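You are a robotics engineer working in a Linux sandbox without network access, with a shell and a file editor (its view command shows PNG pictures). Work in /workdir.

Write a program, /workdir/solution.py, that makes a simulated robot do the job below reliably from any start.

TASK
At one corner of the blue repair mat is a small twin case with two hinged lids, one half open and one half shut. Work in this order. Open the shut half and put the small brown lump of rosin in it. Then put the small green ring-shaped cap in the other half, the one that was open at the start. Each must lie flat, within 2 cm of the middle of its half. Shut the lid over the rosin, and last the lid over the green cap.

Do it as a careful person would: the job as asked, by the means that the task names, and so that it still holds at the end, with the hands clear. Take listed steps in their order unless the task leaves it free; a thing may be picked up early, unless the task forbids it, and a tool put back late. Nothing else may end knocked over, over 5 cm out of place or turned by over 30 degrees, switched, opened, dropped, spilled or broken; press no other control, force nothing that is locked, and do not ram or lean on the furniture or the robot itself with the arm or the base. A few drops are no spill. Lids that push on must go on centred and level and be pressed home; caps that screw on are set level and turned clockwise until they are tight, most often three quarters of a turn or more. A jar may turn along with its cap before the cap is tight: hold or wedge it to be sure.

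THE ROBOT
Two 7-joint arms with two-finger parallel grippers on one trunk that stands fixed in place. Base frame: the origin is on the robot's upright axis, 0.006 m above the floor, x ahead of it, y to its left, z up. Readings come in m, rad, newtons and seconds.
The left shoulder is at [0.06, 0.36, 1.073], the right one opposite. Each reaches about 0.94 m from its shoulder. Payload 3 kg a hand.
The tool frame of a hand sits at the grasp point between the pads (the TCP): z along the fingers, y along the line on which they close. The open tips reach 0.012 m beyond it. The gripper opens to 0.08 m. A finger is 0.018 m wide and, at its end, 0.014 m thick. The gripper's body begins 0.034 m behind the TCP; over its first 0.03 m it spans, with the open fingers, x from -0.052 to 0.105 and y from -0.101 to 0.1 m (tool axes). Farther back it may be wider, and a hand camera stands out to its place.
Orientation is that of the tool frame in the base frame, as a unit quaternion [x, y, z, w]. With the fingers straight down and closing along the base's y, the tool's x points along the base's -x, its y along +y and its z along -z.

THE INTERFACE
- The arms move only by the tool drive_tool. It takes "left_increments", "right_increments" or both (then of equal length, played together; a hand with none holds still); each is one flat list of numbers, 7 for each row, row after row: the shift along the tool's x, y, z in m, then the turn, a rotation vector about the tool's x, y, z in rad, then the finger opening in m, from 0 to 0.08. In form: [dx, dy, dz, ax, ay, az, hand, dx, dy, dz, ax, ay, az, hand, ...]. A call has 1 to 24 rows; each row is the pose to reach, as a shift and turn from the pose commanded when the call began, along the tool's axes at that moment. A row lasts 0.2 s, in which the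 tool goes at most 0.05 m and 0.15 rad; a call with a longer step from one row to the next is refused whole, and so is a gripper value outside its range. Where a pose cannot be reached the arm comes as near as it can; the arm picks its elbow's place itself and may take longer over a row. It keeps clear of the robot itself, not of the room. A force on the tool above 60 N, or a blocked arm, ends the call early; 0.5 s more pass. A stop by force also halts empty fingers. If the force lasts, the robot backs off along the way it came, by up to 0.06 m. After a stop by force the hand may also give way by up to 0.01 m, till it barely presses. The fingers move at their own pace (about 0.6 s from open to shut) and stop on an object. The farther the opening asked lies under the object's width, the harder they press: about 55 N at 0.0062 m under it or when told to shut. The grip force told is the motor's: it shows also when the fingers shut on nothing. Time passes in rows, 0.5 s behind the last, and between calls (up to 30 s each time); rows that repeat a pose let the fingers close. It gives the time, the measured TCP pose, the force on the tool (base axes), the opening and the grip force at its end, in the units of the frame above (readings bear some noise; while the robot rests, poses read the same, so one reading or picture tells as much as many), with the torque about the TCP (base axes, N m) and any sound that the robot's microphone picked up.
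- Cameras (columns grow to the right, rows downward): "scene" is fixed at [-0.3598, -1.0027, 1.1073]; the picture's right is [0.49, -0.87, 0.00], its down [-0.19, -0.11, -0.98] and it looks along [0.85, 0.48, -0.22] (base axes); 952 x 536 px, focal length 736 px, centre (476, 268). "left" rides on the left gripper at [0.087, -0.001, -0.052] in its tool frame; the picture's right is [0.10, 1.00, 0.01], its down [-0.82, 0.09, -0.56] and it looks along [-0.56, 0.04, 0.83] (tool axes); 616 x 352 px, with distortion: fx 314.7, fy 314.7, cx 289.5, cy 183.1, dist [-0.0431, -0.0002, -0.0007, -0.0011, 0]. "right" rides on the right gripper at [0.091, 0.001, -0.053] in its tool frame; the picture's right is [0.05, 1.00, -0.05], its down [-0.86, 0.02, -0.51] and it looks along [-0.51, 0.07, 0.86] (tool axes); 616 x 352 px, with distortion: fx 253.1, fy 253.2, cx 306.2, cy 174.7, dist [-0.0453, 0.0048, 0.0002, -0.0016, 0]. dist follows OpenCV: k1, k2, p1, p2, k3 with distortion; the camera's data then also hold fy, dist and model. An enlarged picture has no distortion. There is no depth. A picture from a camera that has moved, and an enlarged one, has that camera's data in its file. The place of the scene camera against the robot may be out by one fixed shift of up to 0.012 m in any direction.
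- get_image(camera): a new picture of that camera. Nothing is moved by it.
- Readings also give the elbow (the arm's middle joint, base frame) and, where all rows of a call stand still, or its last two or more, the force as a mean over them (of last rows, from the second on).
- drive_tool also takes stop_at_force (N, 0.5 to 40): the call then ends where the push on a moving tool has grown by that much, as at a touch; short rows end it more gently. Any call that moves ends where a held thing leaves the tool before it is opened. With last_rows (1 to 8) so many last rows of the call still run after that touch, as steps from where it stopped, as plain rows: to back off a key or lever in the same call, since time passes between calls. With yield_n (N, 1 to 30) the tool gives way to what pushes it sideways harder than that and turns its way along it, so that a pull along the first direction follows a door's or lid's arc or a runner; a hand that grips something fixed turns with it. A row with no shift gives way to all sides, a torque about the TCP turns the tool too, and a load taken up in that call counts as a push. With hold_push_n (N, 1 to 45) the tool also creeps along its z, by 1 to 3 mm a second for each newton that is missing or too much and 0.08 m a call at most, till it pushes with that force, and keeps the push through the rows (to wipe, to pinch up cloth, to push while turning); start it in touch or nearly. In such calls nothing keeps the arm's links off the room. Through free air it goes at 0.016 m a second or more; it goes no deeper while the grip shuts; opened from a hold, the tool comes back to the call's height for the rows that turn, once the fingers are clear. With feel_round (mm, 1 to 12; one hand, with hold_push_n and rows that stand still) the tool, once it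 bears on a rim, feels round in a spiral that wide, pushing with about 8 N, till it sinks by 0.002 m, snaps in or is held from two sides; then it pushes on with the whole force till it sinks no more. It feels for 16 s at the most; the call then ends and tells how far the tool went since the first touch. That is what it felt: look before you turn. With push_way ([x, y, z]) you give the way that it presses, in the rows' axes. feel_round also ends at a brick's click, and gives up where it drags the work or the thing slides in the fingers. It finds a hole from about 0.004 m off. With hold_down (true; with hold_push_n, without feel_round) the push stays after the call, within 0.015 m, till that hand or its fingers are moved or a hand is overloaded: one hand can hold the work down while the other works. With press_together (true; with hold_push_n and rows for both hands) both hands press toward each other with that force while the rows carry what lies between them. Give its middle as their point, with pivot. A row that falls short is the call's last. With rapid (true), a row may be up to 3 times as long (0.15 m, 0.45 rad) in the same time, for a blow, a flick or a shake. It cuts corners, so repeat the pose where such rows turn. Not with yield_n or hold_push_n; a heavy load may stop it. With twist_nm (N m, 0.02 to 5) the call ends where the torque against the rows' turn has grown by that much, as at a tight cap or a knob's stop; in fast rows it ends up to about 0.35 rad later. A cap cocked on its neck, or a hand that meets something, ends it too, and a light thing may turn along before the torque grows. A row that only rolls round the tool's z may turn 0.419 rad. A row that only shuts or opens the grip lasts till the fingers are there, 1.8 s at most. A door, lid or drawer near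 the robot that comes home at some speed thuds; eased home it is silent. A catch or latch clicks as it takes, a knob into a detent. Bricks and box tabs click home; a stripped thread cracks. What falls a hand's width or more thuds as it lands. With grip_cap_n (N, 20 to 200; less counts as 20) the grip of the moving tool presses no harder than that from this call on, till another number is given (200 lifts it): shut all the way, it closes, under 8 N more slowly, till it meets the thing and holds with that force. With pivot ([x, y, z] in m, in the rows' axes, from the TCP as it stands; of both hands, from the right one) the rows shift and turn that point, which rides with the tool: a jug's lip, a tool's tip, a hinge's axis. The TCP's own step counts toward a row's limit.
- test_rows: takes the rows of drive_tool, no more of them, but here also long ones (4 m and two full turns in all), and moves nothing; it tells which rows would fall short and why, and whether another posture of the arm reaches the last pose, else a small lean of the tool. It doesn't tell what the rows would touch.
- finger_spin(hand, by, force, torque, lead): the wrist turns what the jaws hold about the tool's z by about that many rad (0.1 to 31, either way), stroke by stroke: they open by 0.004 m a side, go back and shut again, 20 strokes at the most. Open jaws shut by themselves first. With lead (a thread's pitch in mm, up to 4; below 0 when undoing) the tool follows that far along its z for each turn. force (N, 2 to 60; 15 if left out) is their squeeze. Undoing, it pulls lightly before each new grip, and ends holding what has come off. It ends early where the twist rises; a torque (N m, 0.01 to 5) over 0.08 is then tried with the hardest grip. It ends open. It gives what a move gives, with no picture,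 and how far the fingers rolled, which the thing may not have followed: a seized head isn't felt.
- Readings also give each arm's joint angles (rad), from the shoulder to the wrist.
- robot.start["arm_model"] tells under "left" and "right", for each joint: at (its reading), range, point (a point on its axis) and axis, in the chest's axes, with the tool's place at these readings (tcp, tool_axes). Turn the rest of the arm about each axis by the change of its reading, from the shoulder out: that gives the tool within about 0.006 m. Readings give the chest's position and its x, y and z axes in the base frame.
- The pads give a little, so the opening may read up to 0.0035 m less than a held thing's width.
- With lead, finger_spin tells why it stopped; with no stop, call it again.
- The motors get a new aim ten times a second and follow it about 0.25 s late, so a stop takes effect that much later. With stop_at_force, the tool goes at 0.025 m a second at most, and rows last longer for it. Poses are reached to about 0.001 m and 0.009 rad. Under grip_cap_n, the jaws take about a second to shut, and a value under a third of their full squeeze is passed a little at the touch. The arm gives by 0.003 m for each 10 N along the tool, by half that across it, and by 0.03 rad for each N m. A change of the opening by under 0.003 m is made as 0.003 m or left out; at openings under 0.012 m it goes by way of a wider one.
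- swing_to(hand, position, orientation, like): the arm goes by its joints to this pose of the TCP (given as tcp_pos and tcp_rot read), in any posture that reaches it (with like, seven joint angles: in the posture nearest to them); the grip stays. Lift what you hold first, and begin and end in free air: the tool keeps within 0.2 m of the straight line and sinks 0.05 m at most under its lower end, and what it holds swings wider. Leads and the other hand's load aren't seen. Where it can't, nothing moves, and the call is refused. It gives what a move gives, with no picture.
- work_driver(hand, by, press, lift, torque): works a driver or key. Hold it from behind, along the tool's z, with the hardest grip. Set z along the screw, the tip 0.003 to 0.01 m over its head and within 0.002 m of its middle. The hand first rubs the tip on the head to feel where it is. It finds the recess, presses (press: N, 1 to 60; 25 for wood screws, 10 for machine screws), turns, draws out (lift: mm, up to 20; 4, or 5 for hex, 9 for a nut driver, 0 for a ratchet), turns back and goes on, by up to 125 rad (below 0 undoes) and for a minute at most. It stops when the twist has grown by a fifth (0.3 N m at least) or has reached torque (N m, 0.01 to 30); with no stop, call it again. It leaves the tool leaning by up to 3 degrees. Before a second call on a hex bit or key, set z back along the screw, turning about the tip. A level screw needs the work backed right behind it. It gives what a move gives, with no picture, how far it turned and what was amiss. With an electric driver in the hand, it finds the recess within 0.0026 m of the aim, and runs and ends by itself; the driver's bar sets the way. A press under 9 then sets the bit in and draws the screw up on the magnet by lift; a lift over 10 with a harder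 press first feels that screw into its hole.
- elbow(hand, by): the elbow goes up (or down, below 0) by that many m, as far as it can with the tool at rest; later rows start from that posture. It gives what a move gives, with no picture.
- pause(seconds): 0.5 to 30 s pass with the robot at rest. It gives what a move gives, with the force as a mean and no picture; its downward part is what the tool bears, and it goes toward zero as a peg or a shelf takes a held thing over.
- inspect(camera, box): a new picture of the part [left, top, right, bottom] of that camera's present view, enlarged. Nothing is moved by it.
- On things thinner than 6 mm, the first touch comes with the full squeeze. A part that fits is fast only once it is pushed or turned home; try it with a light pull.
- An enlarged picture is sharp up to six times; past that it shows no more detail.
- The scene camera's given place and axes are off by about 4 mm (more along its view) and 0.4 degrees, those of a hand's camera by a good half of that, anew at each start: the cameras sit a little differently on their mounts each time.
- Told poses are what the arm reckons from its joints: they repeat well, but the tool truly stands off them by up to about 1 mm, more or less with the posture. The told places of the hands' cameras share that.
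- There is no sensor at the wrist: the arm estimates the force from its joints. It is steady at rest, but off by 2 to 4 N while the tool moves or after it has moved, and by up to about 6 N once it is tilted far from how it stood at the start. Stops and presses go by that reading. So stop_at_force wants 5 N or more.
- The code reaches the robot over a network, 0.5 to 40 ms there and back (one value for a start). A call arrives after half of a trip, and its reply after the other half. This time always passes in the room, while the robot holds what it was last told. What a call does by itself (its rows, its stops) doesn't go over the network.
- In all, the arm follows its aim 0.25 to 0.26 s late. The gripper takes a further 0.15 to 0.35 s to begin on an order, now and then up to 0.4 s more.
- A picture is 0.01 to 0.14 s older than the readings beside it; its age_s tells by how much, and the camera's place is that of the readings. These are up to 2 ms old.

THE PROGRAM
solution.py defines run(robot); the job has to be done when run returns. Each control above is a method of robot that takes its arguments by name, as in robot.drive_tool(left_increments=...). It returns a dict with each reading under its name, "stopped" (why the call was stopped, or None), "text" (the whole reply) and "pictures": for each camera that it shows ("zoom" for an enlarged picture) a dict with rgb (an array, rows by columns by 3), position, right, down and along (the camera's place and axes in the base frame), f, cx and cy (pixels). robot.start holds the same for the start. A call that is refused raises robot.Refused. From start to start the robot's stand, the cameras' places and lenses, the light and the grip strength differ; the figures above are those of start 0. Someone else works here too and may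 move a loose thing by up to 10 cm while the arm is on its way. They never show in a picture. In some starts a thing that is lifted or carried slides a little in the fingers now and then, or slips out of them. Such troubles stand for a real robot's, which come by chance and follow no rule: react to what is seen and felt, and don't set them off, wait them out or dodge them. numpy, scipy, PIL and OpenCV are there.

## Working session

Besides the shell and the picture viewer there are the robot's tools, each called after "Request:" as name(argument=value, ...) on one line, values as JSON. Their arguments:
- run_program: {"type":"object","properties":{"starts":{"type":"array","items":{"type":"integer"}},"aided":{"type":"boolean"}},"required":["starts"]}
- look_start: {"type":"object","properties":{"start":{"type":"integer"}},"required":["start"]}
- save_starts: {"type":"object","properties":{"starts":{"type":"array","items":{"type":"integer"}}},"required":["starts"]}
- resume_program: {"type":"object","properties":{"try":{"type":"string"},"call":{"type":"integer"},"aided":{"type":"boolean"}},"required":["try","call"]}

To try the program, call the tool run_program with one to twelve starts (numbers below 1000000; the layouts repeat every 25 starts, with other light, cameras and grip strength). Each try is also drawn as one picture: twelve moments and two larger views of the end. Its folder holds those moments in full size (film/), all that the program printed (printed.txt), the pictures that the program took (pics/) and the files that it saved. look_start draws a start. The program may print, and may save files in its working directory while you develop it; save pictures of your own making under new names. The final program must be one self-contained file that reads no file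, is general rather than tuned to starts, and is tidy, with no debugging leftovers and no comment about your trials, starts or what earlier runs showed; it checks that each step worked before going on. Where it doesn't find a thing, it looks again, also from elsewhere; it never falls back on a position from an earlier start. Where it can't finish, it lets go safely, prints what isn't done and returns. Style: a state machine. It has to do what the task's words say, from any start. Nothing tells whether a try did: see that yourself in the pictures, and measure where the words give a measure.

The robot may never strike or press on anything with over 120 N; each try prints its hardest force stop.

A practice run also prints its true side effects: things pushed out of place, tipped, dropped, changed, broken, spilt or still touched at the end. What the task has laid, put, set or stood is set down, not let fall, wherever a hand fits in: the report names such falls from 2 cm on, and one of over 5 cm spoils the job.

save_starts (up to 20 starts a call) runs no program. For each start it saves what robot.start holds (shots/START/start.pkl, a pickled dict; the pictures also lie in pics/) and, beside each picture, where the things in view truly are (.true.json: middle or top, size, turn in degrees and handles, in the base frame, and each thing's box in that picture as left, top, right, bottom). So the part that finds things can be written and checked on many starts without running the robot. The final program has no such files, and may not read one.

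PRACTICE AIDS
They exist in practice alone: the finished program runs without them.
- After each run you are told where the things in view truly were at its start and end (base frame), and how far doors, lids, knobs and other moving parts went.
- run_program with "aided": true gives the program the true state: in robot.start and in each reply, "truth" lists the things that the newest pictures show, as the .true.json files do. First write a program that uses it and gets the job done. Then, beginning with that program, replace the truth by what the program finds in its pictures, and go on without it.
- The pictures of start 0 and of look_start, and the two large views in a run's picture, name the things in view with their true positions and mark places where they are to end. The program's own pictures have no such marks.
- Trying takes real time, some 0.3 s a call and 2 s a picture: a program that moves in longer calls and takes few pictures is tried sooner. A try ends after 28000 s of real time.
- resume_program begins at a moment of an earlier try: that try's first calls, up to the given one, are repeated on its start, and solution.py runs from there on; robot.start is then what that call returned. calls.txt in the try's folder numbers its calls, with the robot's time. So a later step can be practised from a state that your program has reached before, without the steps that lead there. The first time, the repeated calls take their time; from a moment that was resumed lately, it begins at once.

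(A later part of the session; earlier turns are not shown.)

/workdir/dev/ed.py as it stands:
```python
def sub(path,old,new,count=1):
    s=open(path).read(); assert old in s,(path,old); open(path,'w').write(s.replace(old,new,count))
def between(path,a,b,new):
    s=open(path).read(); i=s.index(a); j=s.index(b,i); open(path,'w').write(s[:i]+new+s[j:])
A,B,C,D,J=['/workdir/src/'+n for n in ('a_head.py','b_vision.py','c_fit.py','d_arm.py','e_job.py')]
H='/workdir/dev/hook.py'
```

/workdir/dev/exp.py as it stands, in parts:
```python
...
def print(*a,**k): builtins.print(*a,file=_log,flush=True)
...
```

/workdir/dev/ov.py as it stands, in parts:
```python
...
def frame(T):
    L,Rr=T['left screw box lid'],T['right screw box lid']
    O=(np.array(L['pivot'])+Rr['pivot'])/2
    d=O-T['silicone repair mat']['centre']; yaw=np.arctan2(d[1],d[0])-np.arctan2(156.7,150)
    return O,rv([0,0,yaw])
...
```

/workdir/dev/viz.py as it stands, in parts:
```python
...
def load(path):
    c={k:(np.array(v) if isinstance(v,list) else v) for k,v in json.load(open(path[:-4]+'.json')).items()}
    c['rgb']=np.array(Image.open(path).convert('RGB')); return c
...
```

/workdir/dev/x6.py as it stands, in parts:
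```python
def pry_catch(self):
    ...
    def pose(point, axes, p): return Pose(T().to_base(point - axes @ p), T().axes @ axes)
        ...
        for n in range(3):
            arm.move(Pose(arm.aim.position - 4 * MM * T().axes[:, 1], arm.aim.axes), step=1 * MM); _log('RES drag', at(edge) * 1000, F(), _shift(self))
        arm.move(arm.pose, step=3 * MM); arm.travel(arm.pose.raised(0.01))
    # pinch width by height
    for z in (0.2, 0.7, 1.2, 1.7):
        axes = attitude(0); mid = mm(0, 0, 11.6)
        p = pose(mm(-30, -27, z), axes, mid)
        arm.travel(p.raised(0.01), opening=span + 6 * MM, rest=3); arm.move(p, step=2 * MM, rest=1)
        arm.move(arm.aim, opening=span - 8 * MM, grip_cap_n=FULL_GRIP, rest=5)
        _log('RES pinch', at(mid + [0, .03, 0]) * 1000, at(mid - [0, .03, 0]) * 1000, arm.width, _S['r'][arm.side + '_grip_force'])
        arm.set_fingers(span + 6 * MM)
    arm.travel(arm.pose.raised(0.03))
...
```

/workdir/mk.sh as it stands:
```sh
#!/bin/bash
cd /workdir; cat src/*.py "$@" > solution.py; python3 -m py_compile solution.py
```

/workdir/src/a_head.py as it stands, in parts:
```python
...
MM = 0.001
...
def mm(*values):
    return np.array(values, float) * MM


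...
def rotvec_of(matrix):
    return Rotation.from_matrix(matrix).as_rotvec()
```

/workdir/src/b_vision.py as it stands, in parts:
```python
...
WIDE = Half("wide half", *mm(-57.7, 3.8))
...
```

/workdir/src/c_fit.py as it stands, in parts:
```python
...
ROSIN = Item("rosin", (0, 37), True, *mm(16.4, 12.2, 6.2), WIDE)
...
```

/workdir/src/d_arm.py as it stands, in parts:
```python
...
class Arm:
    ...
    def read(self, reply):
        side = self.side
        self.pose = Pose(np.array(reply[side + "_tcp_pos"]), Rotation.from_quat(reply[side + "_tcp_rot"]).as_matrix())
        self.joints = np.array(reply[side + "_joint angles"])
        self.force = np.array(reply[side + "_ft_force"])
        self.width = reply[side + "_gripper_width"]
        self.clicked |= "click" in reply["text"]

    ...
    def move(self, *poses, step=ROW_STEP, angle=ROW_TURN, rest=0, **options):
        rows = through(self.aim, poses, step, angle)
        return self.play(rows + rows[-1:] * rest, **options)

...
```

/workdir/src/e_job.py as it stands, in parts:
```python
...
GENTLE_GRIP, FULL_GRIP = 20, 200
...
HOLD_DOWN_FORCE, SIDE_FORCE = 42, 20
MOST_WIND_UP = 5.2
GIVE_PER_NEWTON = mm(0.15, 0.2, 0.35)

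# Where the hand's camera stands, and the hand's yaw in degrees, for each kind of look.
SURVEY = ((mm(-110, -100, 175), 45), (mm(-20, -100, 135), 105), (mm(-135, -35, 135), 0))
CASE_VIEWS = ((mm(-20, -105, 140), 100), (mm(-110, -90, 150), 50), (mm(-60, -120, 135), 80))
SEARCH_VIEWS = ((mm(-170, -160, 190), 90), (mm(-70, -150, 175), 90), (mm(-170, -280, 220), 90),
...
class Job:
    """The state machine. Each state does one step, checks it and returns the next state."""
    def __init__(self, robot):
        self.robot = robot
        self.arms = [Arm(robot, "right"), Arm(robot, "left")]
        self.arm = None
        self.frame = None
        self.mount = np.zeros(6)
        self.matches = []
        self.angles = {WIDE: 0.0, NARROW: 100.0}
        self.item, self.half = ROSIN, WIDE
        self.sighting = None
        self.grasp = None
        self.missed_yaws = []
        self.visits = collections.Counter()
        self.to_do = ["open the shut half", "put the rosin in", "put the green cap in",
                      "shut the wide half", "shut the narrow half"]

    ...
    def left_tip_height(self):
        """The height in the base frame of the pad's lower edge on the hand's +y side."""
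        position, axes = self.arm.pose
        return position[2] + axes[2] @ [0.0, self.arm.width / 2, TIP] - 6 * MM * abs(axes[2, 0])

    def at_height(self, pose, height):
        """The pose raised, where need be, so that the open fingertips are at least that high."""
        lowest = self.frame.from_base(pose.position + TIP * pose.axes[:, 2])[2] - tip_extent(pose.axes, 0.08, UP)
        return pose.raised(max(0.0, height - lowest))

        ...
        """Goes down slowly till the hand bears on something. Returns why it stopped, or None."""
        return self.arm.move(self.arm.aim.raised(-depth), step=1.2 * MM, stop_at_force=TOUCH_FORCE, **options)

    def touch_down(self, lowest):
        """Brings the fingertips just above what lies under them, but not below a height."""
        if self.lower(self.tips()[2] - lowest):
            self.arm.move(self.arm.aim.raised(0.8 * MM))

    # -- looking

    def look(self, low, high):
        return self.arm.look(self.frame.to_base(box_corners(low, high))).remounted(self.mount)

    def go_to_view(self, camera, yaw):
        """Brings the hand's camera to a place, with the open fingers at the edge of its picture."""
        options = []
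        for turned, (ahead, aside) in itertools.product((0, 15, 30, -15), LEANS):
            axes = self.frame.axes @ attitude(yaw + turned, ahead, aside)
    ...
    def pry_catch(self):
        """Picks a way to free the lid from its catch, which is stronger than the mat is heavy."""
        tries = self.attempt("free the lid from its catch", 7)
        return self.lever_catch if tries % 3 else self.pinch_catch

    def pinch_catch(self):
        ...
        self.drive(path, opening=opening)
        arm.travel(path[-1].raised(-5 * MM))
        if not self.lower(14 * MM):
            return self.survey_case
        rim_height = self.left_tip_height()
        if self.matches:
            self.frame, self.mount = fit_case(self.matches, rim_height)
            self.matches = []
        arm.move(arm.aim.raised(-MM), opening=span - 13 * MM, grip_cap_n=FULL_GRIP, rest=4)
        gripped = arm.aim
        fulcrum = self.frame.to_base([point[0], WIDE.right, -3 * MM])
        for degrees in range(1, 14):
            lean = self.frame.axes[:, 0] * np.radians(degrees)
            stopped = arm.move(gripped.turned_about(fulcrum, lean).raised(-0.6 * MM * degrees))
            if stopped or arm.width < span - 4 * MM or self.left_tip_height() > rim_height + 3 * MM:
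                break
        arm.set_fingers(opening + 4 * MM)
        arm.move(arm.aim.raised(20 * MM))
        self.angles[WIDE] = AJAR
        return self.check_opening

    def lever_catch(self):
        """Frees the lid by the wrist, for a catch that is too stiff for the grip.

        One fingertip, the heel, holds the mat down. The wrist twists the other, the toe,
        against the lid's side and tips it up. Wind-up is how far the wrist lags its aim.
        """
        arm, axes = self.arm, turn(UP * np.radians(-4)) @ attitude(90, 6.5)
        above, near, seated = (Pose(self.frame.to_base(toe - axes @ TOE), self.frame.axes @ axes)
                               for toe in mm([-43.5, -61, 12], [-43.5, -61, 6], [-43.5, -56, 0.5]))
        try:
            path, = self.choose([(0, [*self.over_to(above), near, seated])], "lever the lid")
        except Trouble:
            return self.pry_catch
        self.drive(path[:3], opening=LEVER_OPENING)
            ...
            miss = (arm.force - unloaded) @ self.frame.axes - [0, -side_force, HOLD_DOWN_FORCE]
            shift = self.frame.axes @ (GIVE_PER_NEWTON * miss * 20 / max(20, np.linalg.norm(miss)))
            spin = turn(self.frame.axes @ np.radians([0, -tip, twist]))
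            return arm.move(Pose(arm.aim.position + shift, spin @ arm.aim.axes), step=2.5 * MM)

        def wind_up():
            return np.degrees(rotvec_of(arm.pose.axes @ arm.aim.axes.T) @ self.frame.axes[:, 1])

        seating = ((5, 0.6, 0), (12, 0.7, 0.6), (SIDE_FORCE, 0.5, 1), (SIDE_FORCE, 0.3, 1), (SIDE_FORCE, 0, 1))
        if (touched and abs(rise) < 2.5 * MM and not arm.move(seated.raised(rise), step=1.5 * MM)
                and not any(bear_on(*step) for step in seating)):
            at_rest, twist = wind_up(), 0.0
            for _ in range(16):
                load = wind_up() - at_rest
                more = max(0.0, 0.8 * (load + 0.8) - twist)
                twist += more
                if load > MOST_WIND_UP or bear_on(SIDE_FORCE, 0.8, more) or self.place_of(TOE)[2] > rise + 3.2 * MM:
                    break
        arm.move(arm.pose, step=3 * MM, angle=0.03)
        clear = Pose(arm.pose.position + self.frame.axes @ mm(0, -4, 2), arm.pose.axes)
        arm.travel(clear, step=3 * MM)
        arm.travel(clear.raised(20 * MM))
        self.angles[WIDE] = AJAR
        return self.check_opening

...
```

```bash
cd /workdir && ./lg 037_start18 "STATE pinch" | head -60; python3 dev/sm.py runs/037*; ./lg 037_start18 | grep -n "force\|block"; cat dev/mz.py
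```

```text
STATE pinch_catch t 17.4
 t20.3 n4 tips [-40.1 -27.2 8.1] att [-0.1 -0.2 3.4] w68.1 g0 F [0.5 0.7 0.8] M [-0.1 0.1 0.] q4 1.14 lid -0.0 (0 0 0) 
 t21.0 n1 tips [-40.1 -27. 1.7] att [-0.1 -0.2 3.4] w68.1 g0 F [0.4 0.4 0.] M [-0.2 0.1 0.1] q4 1.13 lid -0.0 (0 0 0) 
 t23.4 n12 tips [-40. -26.7 -5.6] att [-0.1 -0.1 3.5] w68.1 g0 F [0.9 -0.3 0.4] M [-0. 0. 0.] q4 1.13 lid -0.0 (0 0 0) row 10: touch as
 fit (([1.1, -0.1, -0.8]), 0.4) mount [1.7 0.6 2.8 3.8 3. -4.] res [0.3 0.3 0.4]
 t25.0 n5 tips [-40. -26.7 -4.6] att [0. -0.1 3.5] w61.2 g52 F [0.5 -1. 2.2] M [0.1 -0.2 0.] q4 1.13 lid 0.0 (0 0 0) 
 t25.7 n1 tips [-39.9 -26.8 -5.1] att [0.1 -0. 3.9] w61.2 g52 F [4.3 3.2 0.7] M [-0.7 0.1 0.] q4 1.14 lid 0.0 (0 0 0) 
 t26.4 n1 tips [-40. -26.9 -5.2] att [0.1 -0.1 4.] w61.2 g52 F [4.3 4.3 1.2] M [-0.8 0.2 0.1] q4 1.15 lid 0.0 (0 0 0) 
 t27.1 n1 tips [-40.4 -27.1 -5.2] att [0.1 0. 4.1] w61.2 g52 F [5.2 6.2 0.7] M [-1.3 -0. 0.3] q4 1.15 lid 0.1 (0 0 0) 
 t27.8 n1 tips [-40.9 -27.2 -5.2] att [0.2 0.2 4.3] w61.2 g52 F [5. 5.5 0.9] M [-1.7 0.1 0.5] q4 1.16 lid 0.2 (-1 -1 0) 
 t28.5 n1 tips [-40.9 -27.2 -5.4] att [0.2 0.1 4.2] w61.2 g52 F [3.4 5.7 2.8] M [-2.2 0. 0.4] q4 1.16 lid 0.2 (-1 -1 0) 
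 t29.2 n1 tips [-41.4 -27.9 -6.2] att [0.1 0.3 4.9] w61.4 g52 F [3.6 5.9 2.8] M [-2.2 0. 0.3] q4 1.19 lid 0.2 (-1 -1 0) 
 t30.0 n1 tips [-41.7 -27.9 -6.9] att [0.2 0.4 5.8] w61.4 g52 F [3.5 6.5 2.1] M [-2.1 -0.1 0.3] q4 1.20 lid 0.2 (-1 -1 0) 
 t31.0 n1 tips [-40.2 -28.8 -8.3] att [-0.3 -0.1 11.] w49.0 g0 F [0. -0.8 0.] M [0. 0.2 0.] q4 1.29 lid -0.0 (-1 7 0) row 1: the held thing left the tool; the commanded 
 t32.1 n1 tips [-40.7 -27.8 -8.9] att [-0.4 -0.2 10.8] w70.8 g0 F [-1. 1.4 2.5] M [-0.1 0.1 0.] q4 1.28 lid -0.0 (-1 7 0) 
 t32.9 n1 tips [-39.7 -29. 9.1] att [-0.3 -0.1 11.] w71.1 g0 F [1.4 -2.2 -1.7] M [0.2 0.2 -0.] q4 1.30 lid -0.0 (-1 7 0) 
STATE check_opening t 32.9
 t37.0 n18 tips [-38.7 -15.9 76.8] att [100. 0. 0.1] w80.0 g0 F [0.8 -0.9 -0.7] M [0.1 0.1 0.] q4 0.99 lid -0.0 (-1 7 0) 
 match 0.64 (([0.5, -0.6, -0.9]), 0.2)
 lid wide half 0.5 true -0.0
 lid narrow half 98.0 true 101.5
STATE pry_catch t 37.0
STATE lever_catch t 37.0
 t39.2 n5 tips [-65.9 -68.3 5.5] att [85.9 6.5 -0.4] w45.1 g0 F [1.6 -0.6 -1.8] M [0.1 0.2 0.] q4 1.48 lid -0.0 (-1 7 0) 
 t40.3 n3 tips [-67. -67.4 -1.6] att [86. 6.5 -0.4] w45.1 g0 F [1.2 -1.7 -2.] M [0.2 0.1 0.1] q4 1.47 lid -0.0 (-1 7 0) 
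 t42.4 n11 tips [-67. -67.5 -5.9] att [86. 6.4 -0.4] w45.1 g0 F [1.4 -1.8 -0.2] M [0.2 0.1 0.1] q4 1.47 lid -0.0 (-1 7 0) row 8: touch as 
 t43.7 n4 tips [-66.5 -64.9 -6.1] att [86. 6.3 -0.5] w45.1 g0 F [-0.5 -5.6 2.7] M [0.1 0.1 0.2] q4 1.45 lid -0.0 (-1 7 0) 
 t44.8 n3 tips [-66.4 -64.9 -6.9] att [85.9 7.1 -0.7] w45.1 g0 F [-4.1 -13.3 13.8] M [0. 0.3 0.2] q4 1.45 lid -0.0 (-1 7 0) 
 t45.9 n3 tips [-66.4 -64.8 -7.2] att [86. 7.3 -0.5] w45.1 g0 F [-7.9 -18.2 26.1] M [0. 0.5 -0.] q4 1.46 lid -0.0 (-1 7 0) 
 t47.0 n3 tips [-66.6 -64.4 -7.3] att [86.3 7.5 -0.] w45.1 g1 F [-5.7 -19.7 34.1] M [0.1 0.9 -0.5] q4 1.46 lid -0.0 (-1 7 0) 
 t47.7 n1 tips [-66.6 -64.3 -7.4] att [86.4 7.6 0.3] w45.1 g1 F [-3.4 -19.3 36.4] M [0.2 1.2 -1.] q4 1.47 lid 0.0 (-1 7 0) 
 t48.4 n1 tips [-66.6 -64.3 -7.6] att [86.6 7.6 0.6] w45.1 g1 F [-5.3 -21.7 38.9] M [0.2 1.3 -1.6] q4 1.47 lid 0.0 (-1 7 0) 
 t49.1 n1 tips [-66.5 -64.2 -7.6] att [86.6 7.6 0.7] w45.1 g1 F [-2.3 -20.5 38.1] M [0.3 1.5 -1.8] q4 1.48 lid 0.0 (-1 7 0) 
 t49.8 n1 tips [-66.5 -64.1 -7.6] att [86.7 7.7 0.8] w45.1 g1 F [-2.2 -20.5 39.1] M [0.3 1.8 -2.1] q4 1.48 lid 0.1 (-1 7 0) 
 t50.5 n1 tips [-66.6 -64. -7.8] att [86.6 7.8 1.1] w45.1 g1 F [1.9 -19. 38.5] M [0.3 2.3 -2.3] q4 1.48 lid 0.2 (-1 7 0) 
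 t51.3 n1 tips [-66.5 -64.1 -7.8] att [86.7 7.9 0.8] w45.3 g1 F [2.3 -21.2 39.1] M [0.4 2.6 -2.7] q4 1.48 lid 0.2 (-1 7 0) 
 t52.0 n1 tips [-66.6 -63.9 -7.9] att [86.8 8. 1.3] w45.3 g0 F [1.8 -21.3 40.1] M [0.4 3.1 -3.] q4 1.49 lid 0.3 (-1 7 0) 
 t52.7 n1 tips [-66.6 -63.9 -8.] att [86.9 8.1 1.2] w45.3 g1 F [2.9 -20.9 40.2] M [0.5 3.3 -3.3] q4 1.49 lid 0.3 (-1 7 0) 
 t53.9 n1 tips [-64.9 -63.8 -6.4] att [85.8 10.3 1.1] w45.3 g1 F [-1.3 -3.4 4.7] M [0.1 0.3 -0.4] q4 1.51 lid 5.6 (-2 7 0) row 1: the force on the tool passed its limit a
 t54.6 n1 tips [-64.7 -64. -6.7] att [86.4 10.7 1.] w45.3 g1 F [-0.3 -4.1 4.3] M [0.1 0.3 -0.3] q4 1.51 lid 5.7 (-2 7 0) 
 t55.5 n2 tips [-65.2 -65.4 -6.] att [87.3 11. 1.3] w44.9 g0 F [0.9 3.1 1.3] M [-0.1 0.1 0.] q4 1.53 lid 6.8 (-2 7 0) 
 t56.4 n1 tips [-64.5 -69.8 13.8] att [86.4 10.6 0.7] w45.1 g0 F [0.6 -0.8 -0.6] M [0. -0. -0.] q4 1.55 lid 6.8 (-2 7 0) 
STATE check_opening t 56.4
 t58.3 n7 tips [-38.6 -16.1 76.6] att [100. 0. -0.3] w80.0 g0 F [1.1 -1.1 -0.9] M [-0.1 0. 0.1] q4 0.95 lid 6.8 (-2 7 0) 
 match 0.65 (([1.1, -0.3, -0.7]), 0.2)
 lid wide half 7.0 true 6.8
 lid narrow half 98.0 true 101.5
STATE lift_lid t 58.3
 t64.2 n17 tips [-34.4 -26.7 11.] att [-0.1 24.1 0.4] w72.0 g0 F [1.6 -0.9 1.] M [0. 0. 0.1] q4 1.39 lid 6.8 (-2 7 0) 
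 t65.9 n6 tips [-36. -27.3 0.] att [0.2 24.1 -0.1] w72.0 g0 F [0.7 0.6 -0.7] M [-0.2 -0.1 0.1] q4 1.37 lid 6.8 (-2 7 0) 
 t67.6 n1 tips [-35.9 -27. 0.4] att [0.2 24.1 -0.1] w61.2 g21 F [0.5 0.6 -0.9] M [-0.2 -0.1 0.1] q4 1.37 lid 6.9 (-1 7 0) 
 t69.7 n8 tips [-30. -27. 20.4] att [0.3 -5.3 -0.3] w61.2 g21 F [-0.8 -1.2 -0.2] M [-0. 0.1 -0.1] q4 0.75 lid 36.8 (-2 7 0) 
 t70.6 n1 tips [-29. -27.2 19.3] att [0.3 -5.3 -0.3] w71.3 g0 F [-0.5 -0.5 -1.6] M [0.1 -0. 0.1] q4 0.74 lid 36.9 (-2 7 0) 
STATE check_opening t 70.6
 t74.7 n18 tips [-38.7 -15.6 77.5] att [99.7 -0. -0.1] w80.0 g0 F [1.9 -1.5 -1.7] M [0.1 0.2 0.] q4 0.94 lid 36.9 (-2 7 0) 
 match 0.63 (([0.8, -0.7, -0.4]), 0.3)
 lid wide half 34.5 true 36.9
 lid narrow half 98.0 true 101.5
STATE lift_lid t 74.7
 t79.4 n16 tips [-28. -27.6 25.8] att [0.1 23.9 -0.1] w72.0 g0 F [0.7 -0.8 -1.2] M [0.2 0. 0.] q4 1.37 lid 36.9 (-2 7 0) 
037_start18 survey pry pinch <w 0.5/-0.0> pry lever <w 7.0/6.8> lift lift push search pick carry search pick carry swing press <w 0.0/0.0> swing <w 0.5/0.0> <n 11.5/11.9> press <w 0.0/0.0> <n 0.0/-0.0> withdr | M [2.2] g 52 press 44c 33c mat [-2.  7.]
55: t53.9 n1 tips [-64.9 -63.8 -6.4] att [85.8 10.3 1.1] w45.3 g1 F [-1.3 -3.4 4.7] M [0.1 0.3 -0.4] q4 1.51 lid 5.6 (-2 7 0) row 1: the force on the tool passed its limit a
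import sys,re
for p in sys.argv[1:]:
    try: L=open(p+'/out.txt').read().split('\n')
    except FileNotFoundError: continue
    st=None; last=(0,0,0); out=[]; low=None
    for l in L:
        if l.startswith('STATE'): st=l.split()[1]
        m=re.search(r'\((-?\d+) (-?\d+) (-?\d+)\)',l)
        if m:
            c=tuple(map(int,m.groups()))
            if c[2]>=1 or max(abs(c[0]-last[0]),abs(c[1]-last[1]))>=3: out.append('%s%s'%(st[:6],str(c).replace(' ','')))
            last=c
        m=re.search(r'tips \[(.*?)\]',l)
        if m and st=='carry_item':
            t=list(map(float,m[1].split()))
            if t[1]>10 and (low is None or t[2]<low[2]): low=t
    print(p[5:],*out,'caplow',low)
```

```bash
cd /workdir && cat > dev/pn.py <<'EOF'
import sys,re,pickle,numpy as np,os
from scipy.spatial.transform import Rotation as Ro
for p in sys.argv[1:]:
    if not os.path.exists(p+'/rec.pkl'): continue
    R=[r for r in pickle.load(open(p+'/rec.pkl','rb')) if r[0]=='play']
    st=None; k=0; seqs=[]
    for l in open(p+'/out.txt'):
        if l.startswith('STATE'):
            st=l.split()[1]
            if st in('pinch_catch','pry_catch'): seqs.append([])
        if re.match(r'  t[\d.]+ n\d+ tips',l):
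            r=R[k]; k+=1
            if st in('pinch_catch','pry_catch'): seqs[-1].append((r,l))
    for s in seqs:
        out=[]; h0=None
        for r,l in s[2:-2]:
            w=float(re.search(r' w([\d.]+)',l)[1])/1000; g=re.search(r' g(\d+)',l)[1]; lid=re.search(r'lid (\S+)',l)[1]
            (pa,Aa),(pp,Ap)=r[1],r[2]; ax=r[7]['axes']
            h=pp[2]+Ap[2]@[0,w/2,.012]-.006*abs(Ap[2,0])
            wu=np.degrees(Ro.from_matrix(Aa@Ap.T).as_rotvec()@ax[:,0])
            if h0 is None: h0=h; continue
            if not out: out.append('g'+g)
            out.append('%.1f/%.1f/%.1f%s'%((h-h0)*1000,wu,-r[5]@ax[:,0],'*' if lid!='None' and float(lid)>1.5 else ('!' if w<.057 else '')))
        if out: print(p[5:].replace('_start','_'),*out,*re.findall(r'\((-?\d+ -?\d+ -?\d+)\)',s[-1][1]))
EOF
python3 dev/pn.py runs/02[0-9]* runs/03[0-47]* 2>&1 | sort -t_ -k2n -u | cut -c1-220
```

```text
029_5 g27 -0.1/0.0/-0.1 -0.1/0.8/0.1 -0.2/0.9/0.2 -0.1/1.5/0.6 2.2/0.0/-0.1! 1 2 0
029_14 g21 -0.1/0.1/-0.0 0.0/1.0/0.6 0.1/1.4/1.0 0.2/1.8/1.0 0.4/2.0/1.2 2.1/0.3/-0.0! 0 1 0
037_18 g52 -0.0/0.0/-0.1 0.0/0.6/0.7 0.1/1.5/0.8 0.1/2.5/1.3 0.4/3.3/1.7 0.2/4.3/2.2 0.2/4.6/2.2 0.7/4.7/2.1 3.7/0.0/-0.0! -1 7 0
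030_27 g60 0.1/0.1/1.0 0.1/1.1/0.8 0.4/1.8/1.0 2.0/1.5/1.0* 3.4/1.2/0.9* 0 0 0
030_28 g56 0.0/0.3/0.4 0.0/1.3/0.6 0.0/2.3/0.9 -0.1/2.2/1.1 -0.0/3.0/1.3 0.2/3.2/1.4 2.1/0.0/-0.1! -2 6 0
029_29 g32 0.0/0.1/0.0 -0.0/0.7/0.3 0.1/1.5/0.7 0.1/2.1/1.2 0.2/2.3/1.2 2.3/0.0/0.2! 0 2 0
030_30 g22 -0.2/0.6/0.1 0.0/1.1/0.5 0.3/1.5/0.7 0.4/1.4/0.6 1.5/1.3/0.4* 3.2/0.7/0.3* 0 0 0
030_32 g35 -0.0/0.3/-0.2 0.0/0.7/0.1 0.4/1.3/0.6 1.6/1.2/0.6* 2.9/1.0/0.6* 3.7/1.2/0.7* 0 0 0
030_33 g29 -0.0/0.1/0.1 -0.0/0.5/0.3 0.2/1.2/0.5 1.4/0.9/0.8* 2.5/0.3/0.5* 2.8/1.0/0.6* 4.1/1.2/0.9* 0 0 0
034_34 g29 0.0/0.0/0.1 0.0/1.0/0.5 0.1/1.9/1.1 0.2/2.3/1.4 0.2/2.5/1.4 3.4/0.6/0.7* 0 0 0
034_35 g26 -0.1/0.6/0.1 -0.1/0.7/0.4 -0.0/1.3/0.4 0.3/1.9/0.8 2.7/0.6/0.3* 3.2/1.1/0.7* 0 0 0
034_36 g64 0.1/-0.3/-0.0 0.3/0.7/0.6 0.3/1.7/0.4 0.4/2.6/1.5 0.4/3.1/1.6 3.6/1.0/0.6* -1 -1 0
034_37 g38 -0.0/0.2/0.1 0.1/0.8/0.5 0.5/1.4/0.7 1.5/1.4/0.6* 2.9/1.1/0.5* 3.8/1.2/0.6* 0 -1 0
034_38 g48 0.0/0.3/0.2 0.0/0.8/0.4 0.2/1.4/1.0 0.9/1.7/1.1 2.8/1.1/0.6* 3.6/1.4/0.8* 0 0 0
034_39 g22 -0.1/-0.0/0.2 0.2/0.6/0.4 1.0/0.8/0.5* 2.2/0.6/0.3* 2.8/0.7/0.5* 3.6/0.7/0.5* 0 0 0
034_50 g63 0.2/-0.2/-1.8 0.2/0.8/1.0 0.2/1.8/1.1 1.0/2.0/1.0 1.7/1.7/1.1* 2.7/1.6/0.3* 3.0/2.2/1.1* 0 0 0
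031_52 g25 -0.1/0.1/-0.1 -0.0/1.0/0.5 0.1/1.9/0.7 0.4/2.1/0.9 2.7/0.7/0.3* 3.5/1.1/0.5* 0 0 0
031_57 g55 -0.0/-0.2/0.8 0.0/0.9/-0.4 0.1/1.7/1.0 0.3/2.7/1.6 1.0/3.0/1.4 3.6/1.6/0.9* -1 0 0
031_58 g38 -0.0/0.3/0.1 0.1/1.1/0.5 0.5/1.7/0.6 2.6/0.8/0.4* 3.3/1.1/0.4* 0 0 0
```

```bash
cd /workdir && cat > /tmp/t3.py <<'EOF'
exec(open('dev/ed.py').read())
sub(J, '''MOST_WIND_UP = 5.2
GIVE_PER_NEWTON = mm(0.15, 0.2, 0.35)
''', '''GIVE_PER_NEWTON = mm(0.15, 0.2, 0.35)

# Degrees by which the wrist may lag its aim while prying; it springs on that far if a pad slips.
PINCH_WIND_UP, MOST_WIND_UP = 2.6, 5.2
''')
sub(J, '''    def at_height(self, pose, height):
        """The pose raised''', '''    def wind_up(self):
        """By how many degrees the wrist lags its aim, about each axis of the case frame."""
        return np.degrees(rotvec_of(self.arm.aim.axes @ self.arm.pose.axes.T) @ self.frame.axes)

    def at_height(self, pose, height):
        """The pose raised''')
sub(J, '''    # -- looking
''', '''    def unwind(self):
        """Takes the load off the hand, leaving it where it is."""
        self.arm.move(self.arm.pose, step=3 * MM, angle=0.03)

    # -- looking
''')
sub(J, '''        return self.lever_catch if tries % 3 else self.pinch_catch
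''', '''        self.pinch_limit = MOST_WIND_UP if tries else PINCH_WIND_UP
        return self.lever_catch if tries % 3 else self.pinch_catch
''')
sub(J, '''        self.item, self.half = ROSIN, WIDE
''', '''        self.pinch_limit = PINCH_WIND_UP
        self.item, self.half = ROSIN, WIDE
''')
sub(J, 'opening=span - 13 * MM, grip_cap_n=FULL_GRIP', 'opening=span - 8 * MM, grip_cap_n=FULL_GRIP')
sub(J, '''            if stopped or arm.width < span - 4 * MM or self.left_tip_height() > rim_height + 3 * MM:
                break
''', '''            slipped, lifted = arm.width < span - 4 * MM, self.left_tip_height() > rim_height + 3 * MM
            if stopped or slipped or lifted or self.wind_up()[0] > self.pinch_limit:
                break
        self.unwind()
''')
sub(J, '''        against the lid's side and tips it up. Wind-up is how far the wrist lags its aim.
''', '''        against the lid's side and tips it up.
''')
between(J, '''        def wind_up():''', '''        seating = (''', '')
sub(J, 'at_rest, twist = wind_up(), 0.0', 'at_rest, twist = self.wind_up()[1], 0.0')
sub(J, 'load = wind_up() - at_rest', 'load = at_rest - self.wind_up()[1]')
sub(J, '''        arm.move(arm.pose, step=3 * MM, angle=0.03)
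        clear =''', '''        self.unwind()
        clear =''')
EOF
python3 /tmp/t3.py
cat > dev/only_lever.py <<'EOF'

def _pc(self):
    if self.visits['free the lid from its catch'] == 0:
        globals()['PINCH_WIND_UP'] = -9
    return _pry(self)
_pry = Job.pry_catch; Job.pry_catch = _pc
Job.lift_lid = lambda self: None
EOF
echo 'Job.lift_lid = lambda self: None' > dev/only_pry.py
./mk.sh dev/hook.py dev/only_pry.py
```

```text
(no output)
```

Request:
run_program(starts=[18,28,36,57,34,29], aided=true)

```text
start 18: the program ran to its end; ended at 57 s after 43 calls; force stops 1, the hardest at 64 N; side effects: none; picture: runs/038_start18/film.png
truly, at the start (base frame, m): right screw box lid middle [0.84, -0.277, 0.785], turned to -0.0 degrees (shut 0.0, open 110.0); rosin lump middle [0.718, -0.233, 0.781], turned -134.0 degrees; silicone repair mat middle [0.659, -0.288, 0.78], turned -132.0 degrees; green tube cap middle [0.658, -0.191, 0.78], turned -145.0 degrees; left screw box lid middle [0.897, -0.256, 0.808], turned to 101.5 degrees (shut 0.0, open 110.0); nozzle cap middle [0.679, -0.541, 0.892], turned 178.0 degrees; laptop's Ctrl key middle [0.644, -0.571, 0.848], slid to -0.0 (shut 0.0, open 0.002); green screwdriver middle [0.48, -0.409, 0.782], turned 162.0 degrees; bamboo toothbrush middle [0.484, -0.398, 0.785], turned -15.0 degrees; laptop's Fn key middle [0.629, -0.587, 0.848], slid to -0.0 (shut 0.0, open 0.002); yellow-capped screwdriver middle [0.448, -0.368, 0.782], turned 159.0 degrees; laptop's Shift key middle [0.648, -0.595, 0.856], slid to -0.0 (shut 0.0, open 0.002); laptop's Home key middle [0.615, -0.602, 0.848], slid to -0.0 (shut 0.0, open 0.002); old phone battery middle [0.533, -0.31, 0.783], turned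 -137.0 degrees; front camera module middle [0.577, -0.464, 0.78], turned -84.0 degrees; alcohol bottle cap middle [0.809, -0.088, 0.954], turned -31.0 degrees
truly, at the end (base frame, m): right screw box lid middle [0.839, -0.278, 0.788], turned to 7.1 degrees (shut 0.0, open 110.0); rosin lump middle [0.718, -0.233, 0.781], turned -134.0 degrees; silicone repair mat middle [0.658, -0.289, 0.78], turned -132.0 degrees; green tube cap middle [0.657, -0.192, 0.78], turned -145.0 degrees; left screw box lid middle [0.896, -0.257, 0.808], turned to 101.5 degrees (shut 0.0, open 110.0); camera module middle [0.812, -0.237, 0.78], turned 56.0 degrees; spare logic board middle [0.8, -0.257, 0.779], turned -131.0 degrees; spare charging board middle [0.836, -0.215, 0.779], turned -156.0 degrees; board cover plate middle [0.846, -0.192, 0.781], turned -140.0 degrees; phone back cover middle [0.744, -0.163, 0.782], turned -133.0 degrees; alcohol bottle middle [0.809, -0.088, 0.864], turned -31.0 degrees; SIM tray middle [0.744, -0.142, 0.78], turned -145.0 degrees; alcohol bottle cap middle [0.809, -0.088, 0.954], turned -31.0 degrees; left desk drawer middle [0.665, -0.338, 0.677], slid to 0.0 (shut 0.0, open 0.31); toothpick middle [0.648, -0.467, 0.779], turned -48.0 degrees; antenna board middle [0.633, -0.469, 0.78], turned -41.0 degrees
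truly, parts that move: right screw box lid turns from 0 (shut) to 110 (open) degrees: -0 at the start, -0 to 7.1 on the way, 7.1 at the end; left screw box lid turns from 0 (shut) to 110 (open) degrees: 101.5 at the start, 101.5 to 101.5 on the way, 101.5 at the end; laptop's Ctrl key slides from 0 (shut) to 2 (open) mm: -0 at the start, -0 to -0 on the way, -0 at the end; laptop's Fn key slides from 0 (shut) to 2 (open) mm: -0 at the start, -0 to -0 on the way, -0 at the end; laptop's Shift key slides from 0 (shut) to 2 (open) mm: -0 at the start, -0 to -0 on the way, -0 at the end; laptop's Home key slides from 0 (shut) to 2 (open) mm: -0 at the start, -0 to -0 on the way, -0 at the end; left desk drawer slides from 0 (shut) to 310 (open) mm: 0 at the start, 0 to 0 on the way, 0 at the end
Not done: open the shut half; put the rosin in; put the green cap in; shut the wide half; shut the narrow half

start 28: the program ran to its end; ended at 58 s after 42 calls; force stops 0; side effects: none; picture: runs/038_start28/film.png
truly, at the start (base frame, m): right screw box lid middle [0.451, -0.803, 0.793], turned to -0.0 degrees (shut 0.0, open 110.0); rosin lump middle [0.394, -0.686, 0.789], turned -177.0 degrees; silicone repair mat middle [0.313, -0.685, 0.789], turned -176.0 degrees; green tube cap middle [0.377, -0.619, 0.788], turned 2.0 degrees; left screw box lid middle [0.507, -0.83, 0.815], turned to 110.0 degrees (shut 0.0, open 110.0); alcohol bottle cap middle [0.559, -0.638, 0.963], turned -81.0 degrees; alcohol bottle middle [0.559, -0.638, 0.873], turned -81.0 degrees; SIM tray middle [0.477, -0.639, 0.788], turned 172.0 degrees; phone back cover middle [0.462, -0.654, 0.79], turned -177.0 degrees; opened phone middle [0.218, -0.614, 0.792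], turned 180.0 degrees; old phone battery middle [0.207, -0.614, 0.792], turned 180.0 degrees
truly, at the end (base frame, m): right screw box lid middle [0.45, -0.803, 0.796], turned to 7.1 degrees (shut 0.0, open 110.0); rosin lump middle [0.394, -0.687, 0.789], turned -177.0 degrees; silicone repair mat middle [0.312, -0.686, 0.789], turned -176.0 degrees; green tube cap middle [0.376, -0.62, 0.788], turned 2.0 degrees; left screw box lid middle [0.506, -0.831, 0.815], turned to 110.0 degrees (shut 0.0, open 110.0); camera module middle [0.459, -0.755, 0.788], turned 13.0 degrees; spare logic board middle [0.437, -0.761, 0.788], turned -174.0 degrees; spare charging board middle [0.491, -0.756, 0.788], turned 161.0 degrees; board cover plate middle [0.515, -0.746, 0.79], turned 177.0 degrees; phone back cover middle [0.462, -0.655, 0.79], turned -177.0 degrees; SIM tray middle [0.476, -0.64, 0.788], turned 172.0 degrees; alcohol bottle middle [0.559, -0.638, 0.873], turned -81.0 degrees; left desk drawer middle [0.283, -0.725, 0.686], slid to 0.0 (shut 0.0, open 0.31); opened phone middle [0.218, -0.614, 0.792], turned 180.0 degrees; old phone battery middle [0.207, -0.614, 0.792], turned 180.0 degrees; nozzle cap middle [0.152, -0.882, 0.9], turned 135.0 degrees
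truly, parts that move: right screw box lid turns from 0 (shut) to 110 (open) degrees: -0 at the start, -0 to 7.1 on the way, 7.1 at the end; left screw box lid turns from 0 (shut) to 110 (open) degrees: 110 at the start, 110 to 110 on the way, 110 at the end; left desk drawer slides from 0 (shut) to 310 (open) mm: 0 at the start, 0 to 0 on the way, 0 at the end
Not done: open the shut half; put the rosin in; put the green cap in; shut the wide half; shut the narrow half

start 36: the program ran to its end; ended at 57 s after 41 calls; force stops 0; side effects: none; picture: runs/038_start36/film.png
truly, at the start (base frame, m): right screw box lid middle [0.825, -0.313, 0.799], turned to -0.0 degrees (shut 0.0, open 110.0); rosin lump middle [0.706, -0.263, 0.795], turned -136.0 degrees; silicone repair mat middle [0.644, -0.317, 0.795], turned -134.0 degrees; green tube cap middle [0.649, -0.222, 0.794], turned 40.0 degrees; left screw box lid middle [0.884, -0.295, 0.822], turned to 105.2 degrees (shut 0.0, open 110.0); nozzle cap middle [0.654, -0.57, 0.906], turned 176.0 degrees; laptop's Fn key middle [0.603, -0.613, 0.862], slid to -0.0 (shut 0.0, open 0.002); laptop's Ctrl key middle [0.618, -0.599, 0.862], slid to -0.0 (shut 0.0, open 0.002); laptop's Home key middle [0.588, -0.628, 0.862], slid to -0.0 (shut 0.0, open 0.002); laptop's Alt key middle [0.572, -0.643, 0.862], slid to -0.0 (shut 0.0, open 0.002); laptop's Shift key middle [0.621, -0.622, 0.871], slid to -0.0 (shut 0.0, open 0.002); laptop's Z key middle [0.596, -0.647, 0.871], slid to -0.0 (shut 0.0, open 0.002); laptop lid middle [0.591, -0.786, 1.014], turned to 122.0 degrees (shut 0.0, open 130.0); laptop's X key middle [0.58, -0.662, 0.871], slid to -0.0 (shut 0.0, open 0.002); laptop's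 Caps key middle [0.638, -0.633, 0.879], slid to -0.0 (shut 0.0, open 0.002); green screwdriver middle [0.461, -0.43, 0.796], turned 160.0 degrees
truly, at the end (base frame, m): right screw box lid middle [0.826, -0.313, 0.802], turned to 6.9 degrees (shut 0.0, open 110.0); rosin lump middle [0.706, -0.263, 0.795], turned -136.0 degrees; silicone repair mat middle [0.644, -0.317, 0.795], turned -134.0 degrees; green tube cap middle [0.648, -0.222, 0.794], turned 40.0 degrees; left screw box lid middle [0.884, -0.295, 0.822], turned to 105.2 degrees (shut 0.0, open 110.0); camera module middle [0.8, -0.27, 0.794], turned 54.0 degrees; spare logic board middle [0.787, -0.29, 0.794], turned -133.0 degrees; spare charging board middle [0.824, -0.25, 0.794], turned -158.0 degrees; board cover plate middle [0.836, -0.227, 0.796], turned -142.0 degrees; phone back cover middle [0.735, -0.194, 0.796], turned -135.0 degrees; SIM tray middle [0.736, -0.173, 0.794], turned -147.0 degrees; alcohol bottle middle [0.798, -0.12, 0.879], turned -46.0 degrees; alcohol bottle cap middle [0.798, -0.12, 0.968], turned -46.0 degrees; left desk drawer middle [0.648, -0.366, 0.691], slid to 0.0 (shut 0.0, open 0.31); toothpick middle [0.627, -0.494, 0.793], turned -50.0 degrees; solder wire coil middle [0.632, -0.514, 0.794], turned -136.0 degrees
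truly, parts that move: right screw box lid turns from 0 (shut) to 110 (open) degrees: -0 at the start, -0 to 6.9 on the way, 6.9 at the end; left screw box lid turns from 0 (shut) to 110 (open) degrees: 105.2 at the start, 105.2 to 105.2 on the way, 105.2 at the end; laptop's Fn key slides from 0 (shut) to 2 (open) mm: -0 at the start, -0 to -0 on the way, -0 at the end; laptop's Ctrl key slides from 0 (shut) to 2 (open) mm: -0 at the start, -0 to -0 on the way, -0 at the end; laptop's Home key slides from 0 (shut) to 2 (open) mm: -0 at the start, -0 to -0 on the way, -0 at the end; laptop's Alt key slides from 0 (shut) to 2 (open) mm: -0 at the start, -0 to -0 on the way, -0 at the end; laptop's Shift key slides from 0 (shut) to 2 (open) mm: -0 at the start, -0 to -0 on the way, -0 at the end; laptop's Z key slides from 0 (shut) to 2 (open) mm: -0 at the start, -0 to -0 on the way, -0 at the end
Not done: open the shut half; put the rosin in; put the green cap in; shut the wide half; shut the narrow half

start 57: the program ran to its end; ended at 38 s after 23 calls; force stops 0; side effects: none; picture: runs/038_start57/film.png
truly, at the start (base frame, m): right screw box lid middle [0.855, -0.278, 0.782], turned to -0.0 degrees (shut 0.0, open 110.0); rosin lump middle [0.734, -0.232, 0.778], turned -134.0 degrees; silicone repair mat middle [0.674, -0.288, 0.778], turned -133.0 degrees; green tube cap middle [0.676, -0.186, 0.777], turned 39.0 degrees; left screw box lid middle [0.914, -0.26, 0.804], turned to 110.0 degrees (shut 0.0, open 110.0); yellow-capped screwdriver middle [0.462, -0.365, 0.78], turned 158.0 degrees; bamboo toothbrush middle [0.498, -0.395, 0.783], turned -16.0 degrees; green screwdriver middle [0.494, -0.406, 0.779], turned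 161.0 degrees; curved paper cutting middle [0.379, -0.434, 0.775], its own corners [[0.365, -0.424, 0.775], [0.361, -0.426, 0.775], [0.389, -0.452, 0.775], [0.397, -0.44, 0.775]], 100% lying open; old phone battery middle [0.548, -0.308, 0.781], turned -137.0 degrees; plastic pry sheet middle [0.42, -0.475, 0.775], its own corners [[0.422, -0.442, 0.775], [0.387, -0.474, 0.775], [0.436, -0.516, 0.775], [0.461, -0.477, 0.775]], 100% lying open; long paper cutting middle [0.465, -0.481, 0.774], its own corners [[0.462, -0.442, 0.772], [0.447, -0.516, 0.775], [0.458, -0.514, 0.775], [0.48, -0.457, 0.772]], 100% lying open; opened phone middle [0.556, -0.3, 0.781], turned -137.0 degrees; mouse wheel middle [0.377, -0.539, 0.794], turned to -0.0 degrees (shut 0.0, open 360.0); computer mouse middle [0.358, -0.523, 0.791], turned -130.0 degrees; nozzle cap middle [0.691, -0.541, 0.889], turned 178.0 degrees
truly, at the end (base frame, m): right screw box lid middle [0.854, -0.28, 0.786], turned to 8.2 degrees (shut 0.0, open 110.0); rosin lump middle [0.733, -0.233, 0.778], turned -134.0 degrees; silicone repair mat middle [0.673, -0.288, 0.778], turned -133.0 degrees; green tube cap middle [0.675, -0.187, 0.777], turned 39.0 degrees; left screw box lid middle [0.913, -0.261, 0.804], turned to 110.0 degrees (shut 0.0, open 110.0); camera module middle [0.827, -0.238, 0.777], turned 56.0 degrees; spare logic board middle [0.815, -0.258, 0.777], turned -131.0 degrees; spare charging board middle [0.851, -0.217, 0.777], turned -156.0 degrees; board cover plate middle [0.862, -0.193, 0.779], turned -140.0 degrees; phone back cover middle [0.76, -0.163, 0.779], turned -134.0 degrees; alcohol bottle middle [0.826, -0.089, 0.862], turned -39.0 degrees; SIM tray middle [0.761, -0.142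, 0.777], turned -145.0 degrees; phone screw middle [0.729, -0.174, 0.778], turned -66.0 degrees; phone screw middle [0.745, -0.14, 0.778], turned -132.0 degrees; alcohol bottle cap middle [0.826, -0.089, 0.952], turned -39.0 degrees; phone screw middle [0.734, -0.14, 0.778], turned -122.0 degrees
truly, parts that move: right screw box lid turns from 0 (shut) to 110 (open) degrees: -0 at the start, -0 to 8.2 on the way, 8.2 at the end; left screw box lid turns from 0 (shut) to 110 (open) degrees: 110 at the start, 110 to 110 on the way, 110 at the end; mouse wheel turns from 0 (shut) to 360 (open) degrees: -0 at the start, -0 to -0 on the way, -0 at the end; left desk drawer slides from 0 (shut) to 310 (open) mm: -0 at the start, -0 to -0 on the way, -0 at the end
Not done: open the shut half; put the rosin in; put the green cap in; shut the wide half; shut the narrow half

start 34: the program ran to its end; ended at 38 s after 22 calls; force stops 0; side effects: none; picture: runs/038_start34/film.png
truly, at the start (base frame, m): right screw box lid middle [0.791, -0.399, 0.787], turned to -0.0 degrees (shut 0.0, open 110.0); rosin lump middle [0.676, -0.339, 0.783], turned -141.0 degrees; silicone repair mat middle [0.61, -0.387, 0.782], turned -140.0 degrees; green tube cap middle [0.628, -0.289, 0.782], turned -137.0 degrees; left screw box lid middle [0.85, -0.386, 0.809], turned to 102.4 degrees (shut 0.0, open 110.0); curved paper cutting middle [0.299, -0.496, 0.78], its own corners [[0.287, -0.484, 0.78], [0.282, -0.486, 0.78], [0.307, -0.515, 0.78], [0.317, -0.504, 0.78]], 100% lying open; yellow-capped screwdriver middle [0.39, -0.438, 0.784], turned 151.0 degrees; bamboo toothbrush middle [0.422, -0.472, 0.787], turned -23.0 degrees; plastic pry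 sheet middle [0.335, -0.541, 0.78], its own corners [[0.341, -0.51, 0.78], [0.303, -0.537, 0.78], [0.346, -0.585, 0.78], [0.376, -0.549, 0.78]], 100% lying open; green screwdriver middle [0.417, -0.482, 0.784], turned 154.0 degrees; computer mouse middle [0.268, -0.582, 0.796], turned -137.0 degrees; mouse wheel middle [0.285, -0.6, 0.798], turned to -0.0 degrees (shut 0.0, open 360.0); long paper cutting middle [0.379, -0.553, 0.779], its own corners [[0.381, -0.514, 0.777], [0.356, -0.585, 0.78], [0.368, -0.585, 0.78], [0.397, -0.531, 0.777]], 100% lying open; old phone battery middle [0.482, -0.391, 0.785], turned -144.0 degrees; opened phone middle [0.491, -0.385, 0.785], turned -144.0 degrees; pointed paper cutting middle [0.318, -0.603, 0.78], its own corners [[0.31, -0.591, 0.78], [0.299, -0.6, 0.78], [0.33, -0.613, 0.78], [0.331, -0.611, 0.78]], 100% lying open
truly, at the end (base frame, m): right screw box lid middle [0.791, -0.399, 0.789], turned to 5.3 degrees (shut 0.0, open 110.0); rosin lump middle [0.676, -0.339, 0.783], turned -141.0 degrees; silicone repair mat middle [0.61, -0.387, 0.782], turned -140.0 degrees; green tube cap middle [0.628, -0.289, 0.782], turned -137.0 degrees; left screw box lid middle [0.85, -0.386, 0.809], turned to 102.4 degrees (shut 0.0, open 110.0); camera module middle [0.77, -0.355, 0.781], turned 49.0 degrees; spare logic board middle [0.755, -0.374, 0.781], turned -138.0 degrees; spare charging board middle [0.796, -0.337, 0.781], turned -163.0 degrees; board cover plate middle [0.809, -0.315, 0.783], turned -147.0 degrees; phone back cover middle [0.712, -0.273, 0.784], turned -140.0 degrees; SIM tray middle [0.715, -0.252, 0.782], turned -152.0 degrees; alcohol bottle middle [0.779, -0.2, 0.866], turned -41.0 degrees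; alcohol bottle cap middle [0.779, -0.2, 0.956], turned -41.0 degrees; left desk drawer middle [0.609, -0.436, 0.679], slid to 0.0 (shut 0.0, open 0.31); toothpick middle [0.577, -0.562, 0.781], turned -55.0 degrees; solder wire coil middle [0.579, -0.582, 0.782], turned -141.0 degrees
truly, parts that move: right screw box lid turns from 0 (shut) to 110 (open) degrees: -0 at the start, -0 to 5.3 on the way, 5.3 at the end; left screw box lid turns from 0 (shut) to 110 (open) degrees: 102.4 at the start, 102.4 to 102.4 on the way, 102.4 at the end; mouse wheel turns from 0 (shut) to 360 (open) degrees: -0 at the start, -0 to -0 on the way, -0 at the end; left desk drawer slides from 0 (shut) to 310 (open) mm: 0 at the start, 0 to 0 on the way, 0 at the end
Not done: open the shut half; put the rosin in; put the green cap in; shut the wide half; shut the narrow half

start 29: the program ran to its end; ended at 61 s after 42 calls; force stops 0; side effects: none; picture: runs/038_start29/film.png
truly, at the start (base frame, m): right screw box lid middle [0.776, 0.307, 0.794], turned to -0.0 degrees (shut 0.0, open 110.0); rosin lump middle [0.654, 0.265, 0.79], turned -94.0 degrees; silicone repair mat middle [0.644, 0.184, 0.789], turned -93.0 degrees; green tube cap middle [0.58, 0.256, 0.789], turned -108.0 degrees; left screw box lid middle [0.807, 0.36, 0.817], turned to 101.8 degrees (shut 0.0, open 110.0); alcohol bottle cap middle [0.624, 0.435, 0.963], turned -16.0 degrees; alcohol bottle middle [0.624, 0.435, 0.874], turned -16.0 degrees; SIM tray middle [0.617, 0.352, 0.789], turned -105.0 degrees; phone back cover middle [0.63, 0.336, 0.791], turned -93.0 degrees; curved paper cutting middle [0.512, -0.118, 0.787], its own corners [[0.494, -0.119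, 0.787], [0.492, -0.123, 0.787], [0.531, -0.125, 0.787], [0.53, -0.111, 0.787]], 100% lying open; yellow-capped screwdriver middle [0.531, -0.012, 0.791], turned -162.0 degrees
truly, at the end (base frame, m): right screw box lid middle [0.776, 0.31, 0.797], turned to 6.9 degrees (shut 0.0, open 110.0); rosin lump middle [0.654, 0.266, 0.79], turned -94.0 degrees; silicone repair mat middle [0.644, 0.186, 0.789], turned -92.0 degrees; green tube cap middle [0.58, 0.257, 0.789], turned -108.0 degrees; left screw box lid middle [0.806, 0.362, 0.817], turned to 101.8 degrees (shut 0.0, open 110.0); spare logic board middle [0.733, 0.3, 0.788], turned -91.0 degrees; camera module middle [0.729, 0.324, 0.789], turned 96.0 degrees; spare charging board middle [0.734, 0.355, 0.789], turned -116.0 degrees; board cover plate middle [0.726, 0.38, 0.791], turned -100.0 degrees; phone back cover middle [0.63, 0.337, 0.791], turned -93.0 degrees; SIM tray middle [0.617, 0.353, 0.789], turned -105.0 degrees; alcohol bottle middle [0.624, 0.435, 0.874], turned -16.0 degrees; alcohol bottle cap middle [0.624, 0.435, 0.963], turned -16.0 degrees; left desk drawer middle [0.679, 0.149, 0.686], slid to 0.0 (shut 0.0, open 0.31); antenna board middle [0.74, 0.031, 0.789], turned -1.0 degrees; opened phone middle [0.562, 0.099, 0.792], turned -97.0 degrees
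truly, parts that move: right screw box lid turns from 0 (shut) to 110 (open) degrees: -0 at the start, -0 to 6.9 on the way, 6.9 at the end; left screw box lid turns from 0 (shut) to 110 (open) degrees: 101.8 at the start, 101.8 to 101.8 on the way, 101.8 at the end; left desk drawer slides from 0 (shut) to 310 (open) mm: 0 at the start, 0 to 0 on the way, 0 at the end
Not done: open the shut half; put the rosin in; put the green cap in; shut the wide half; shut the narrow half
```

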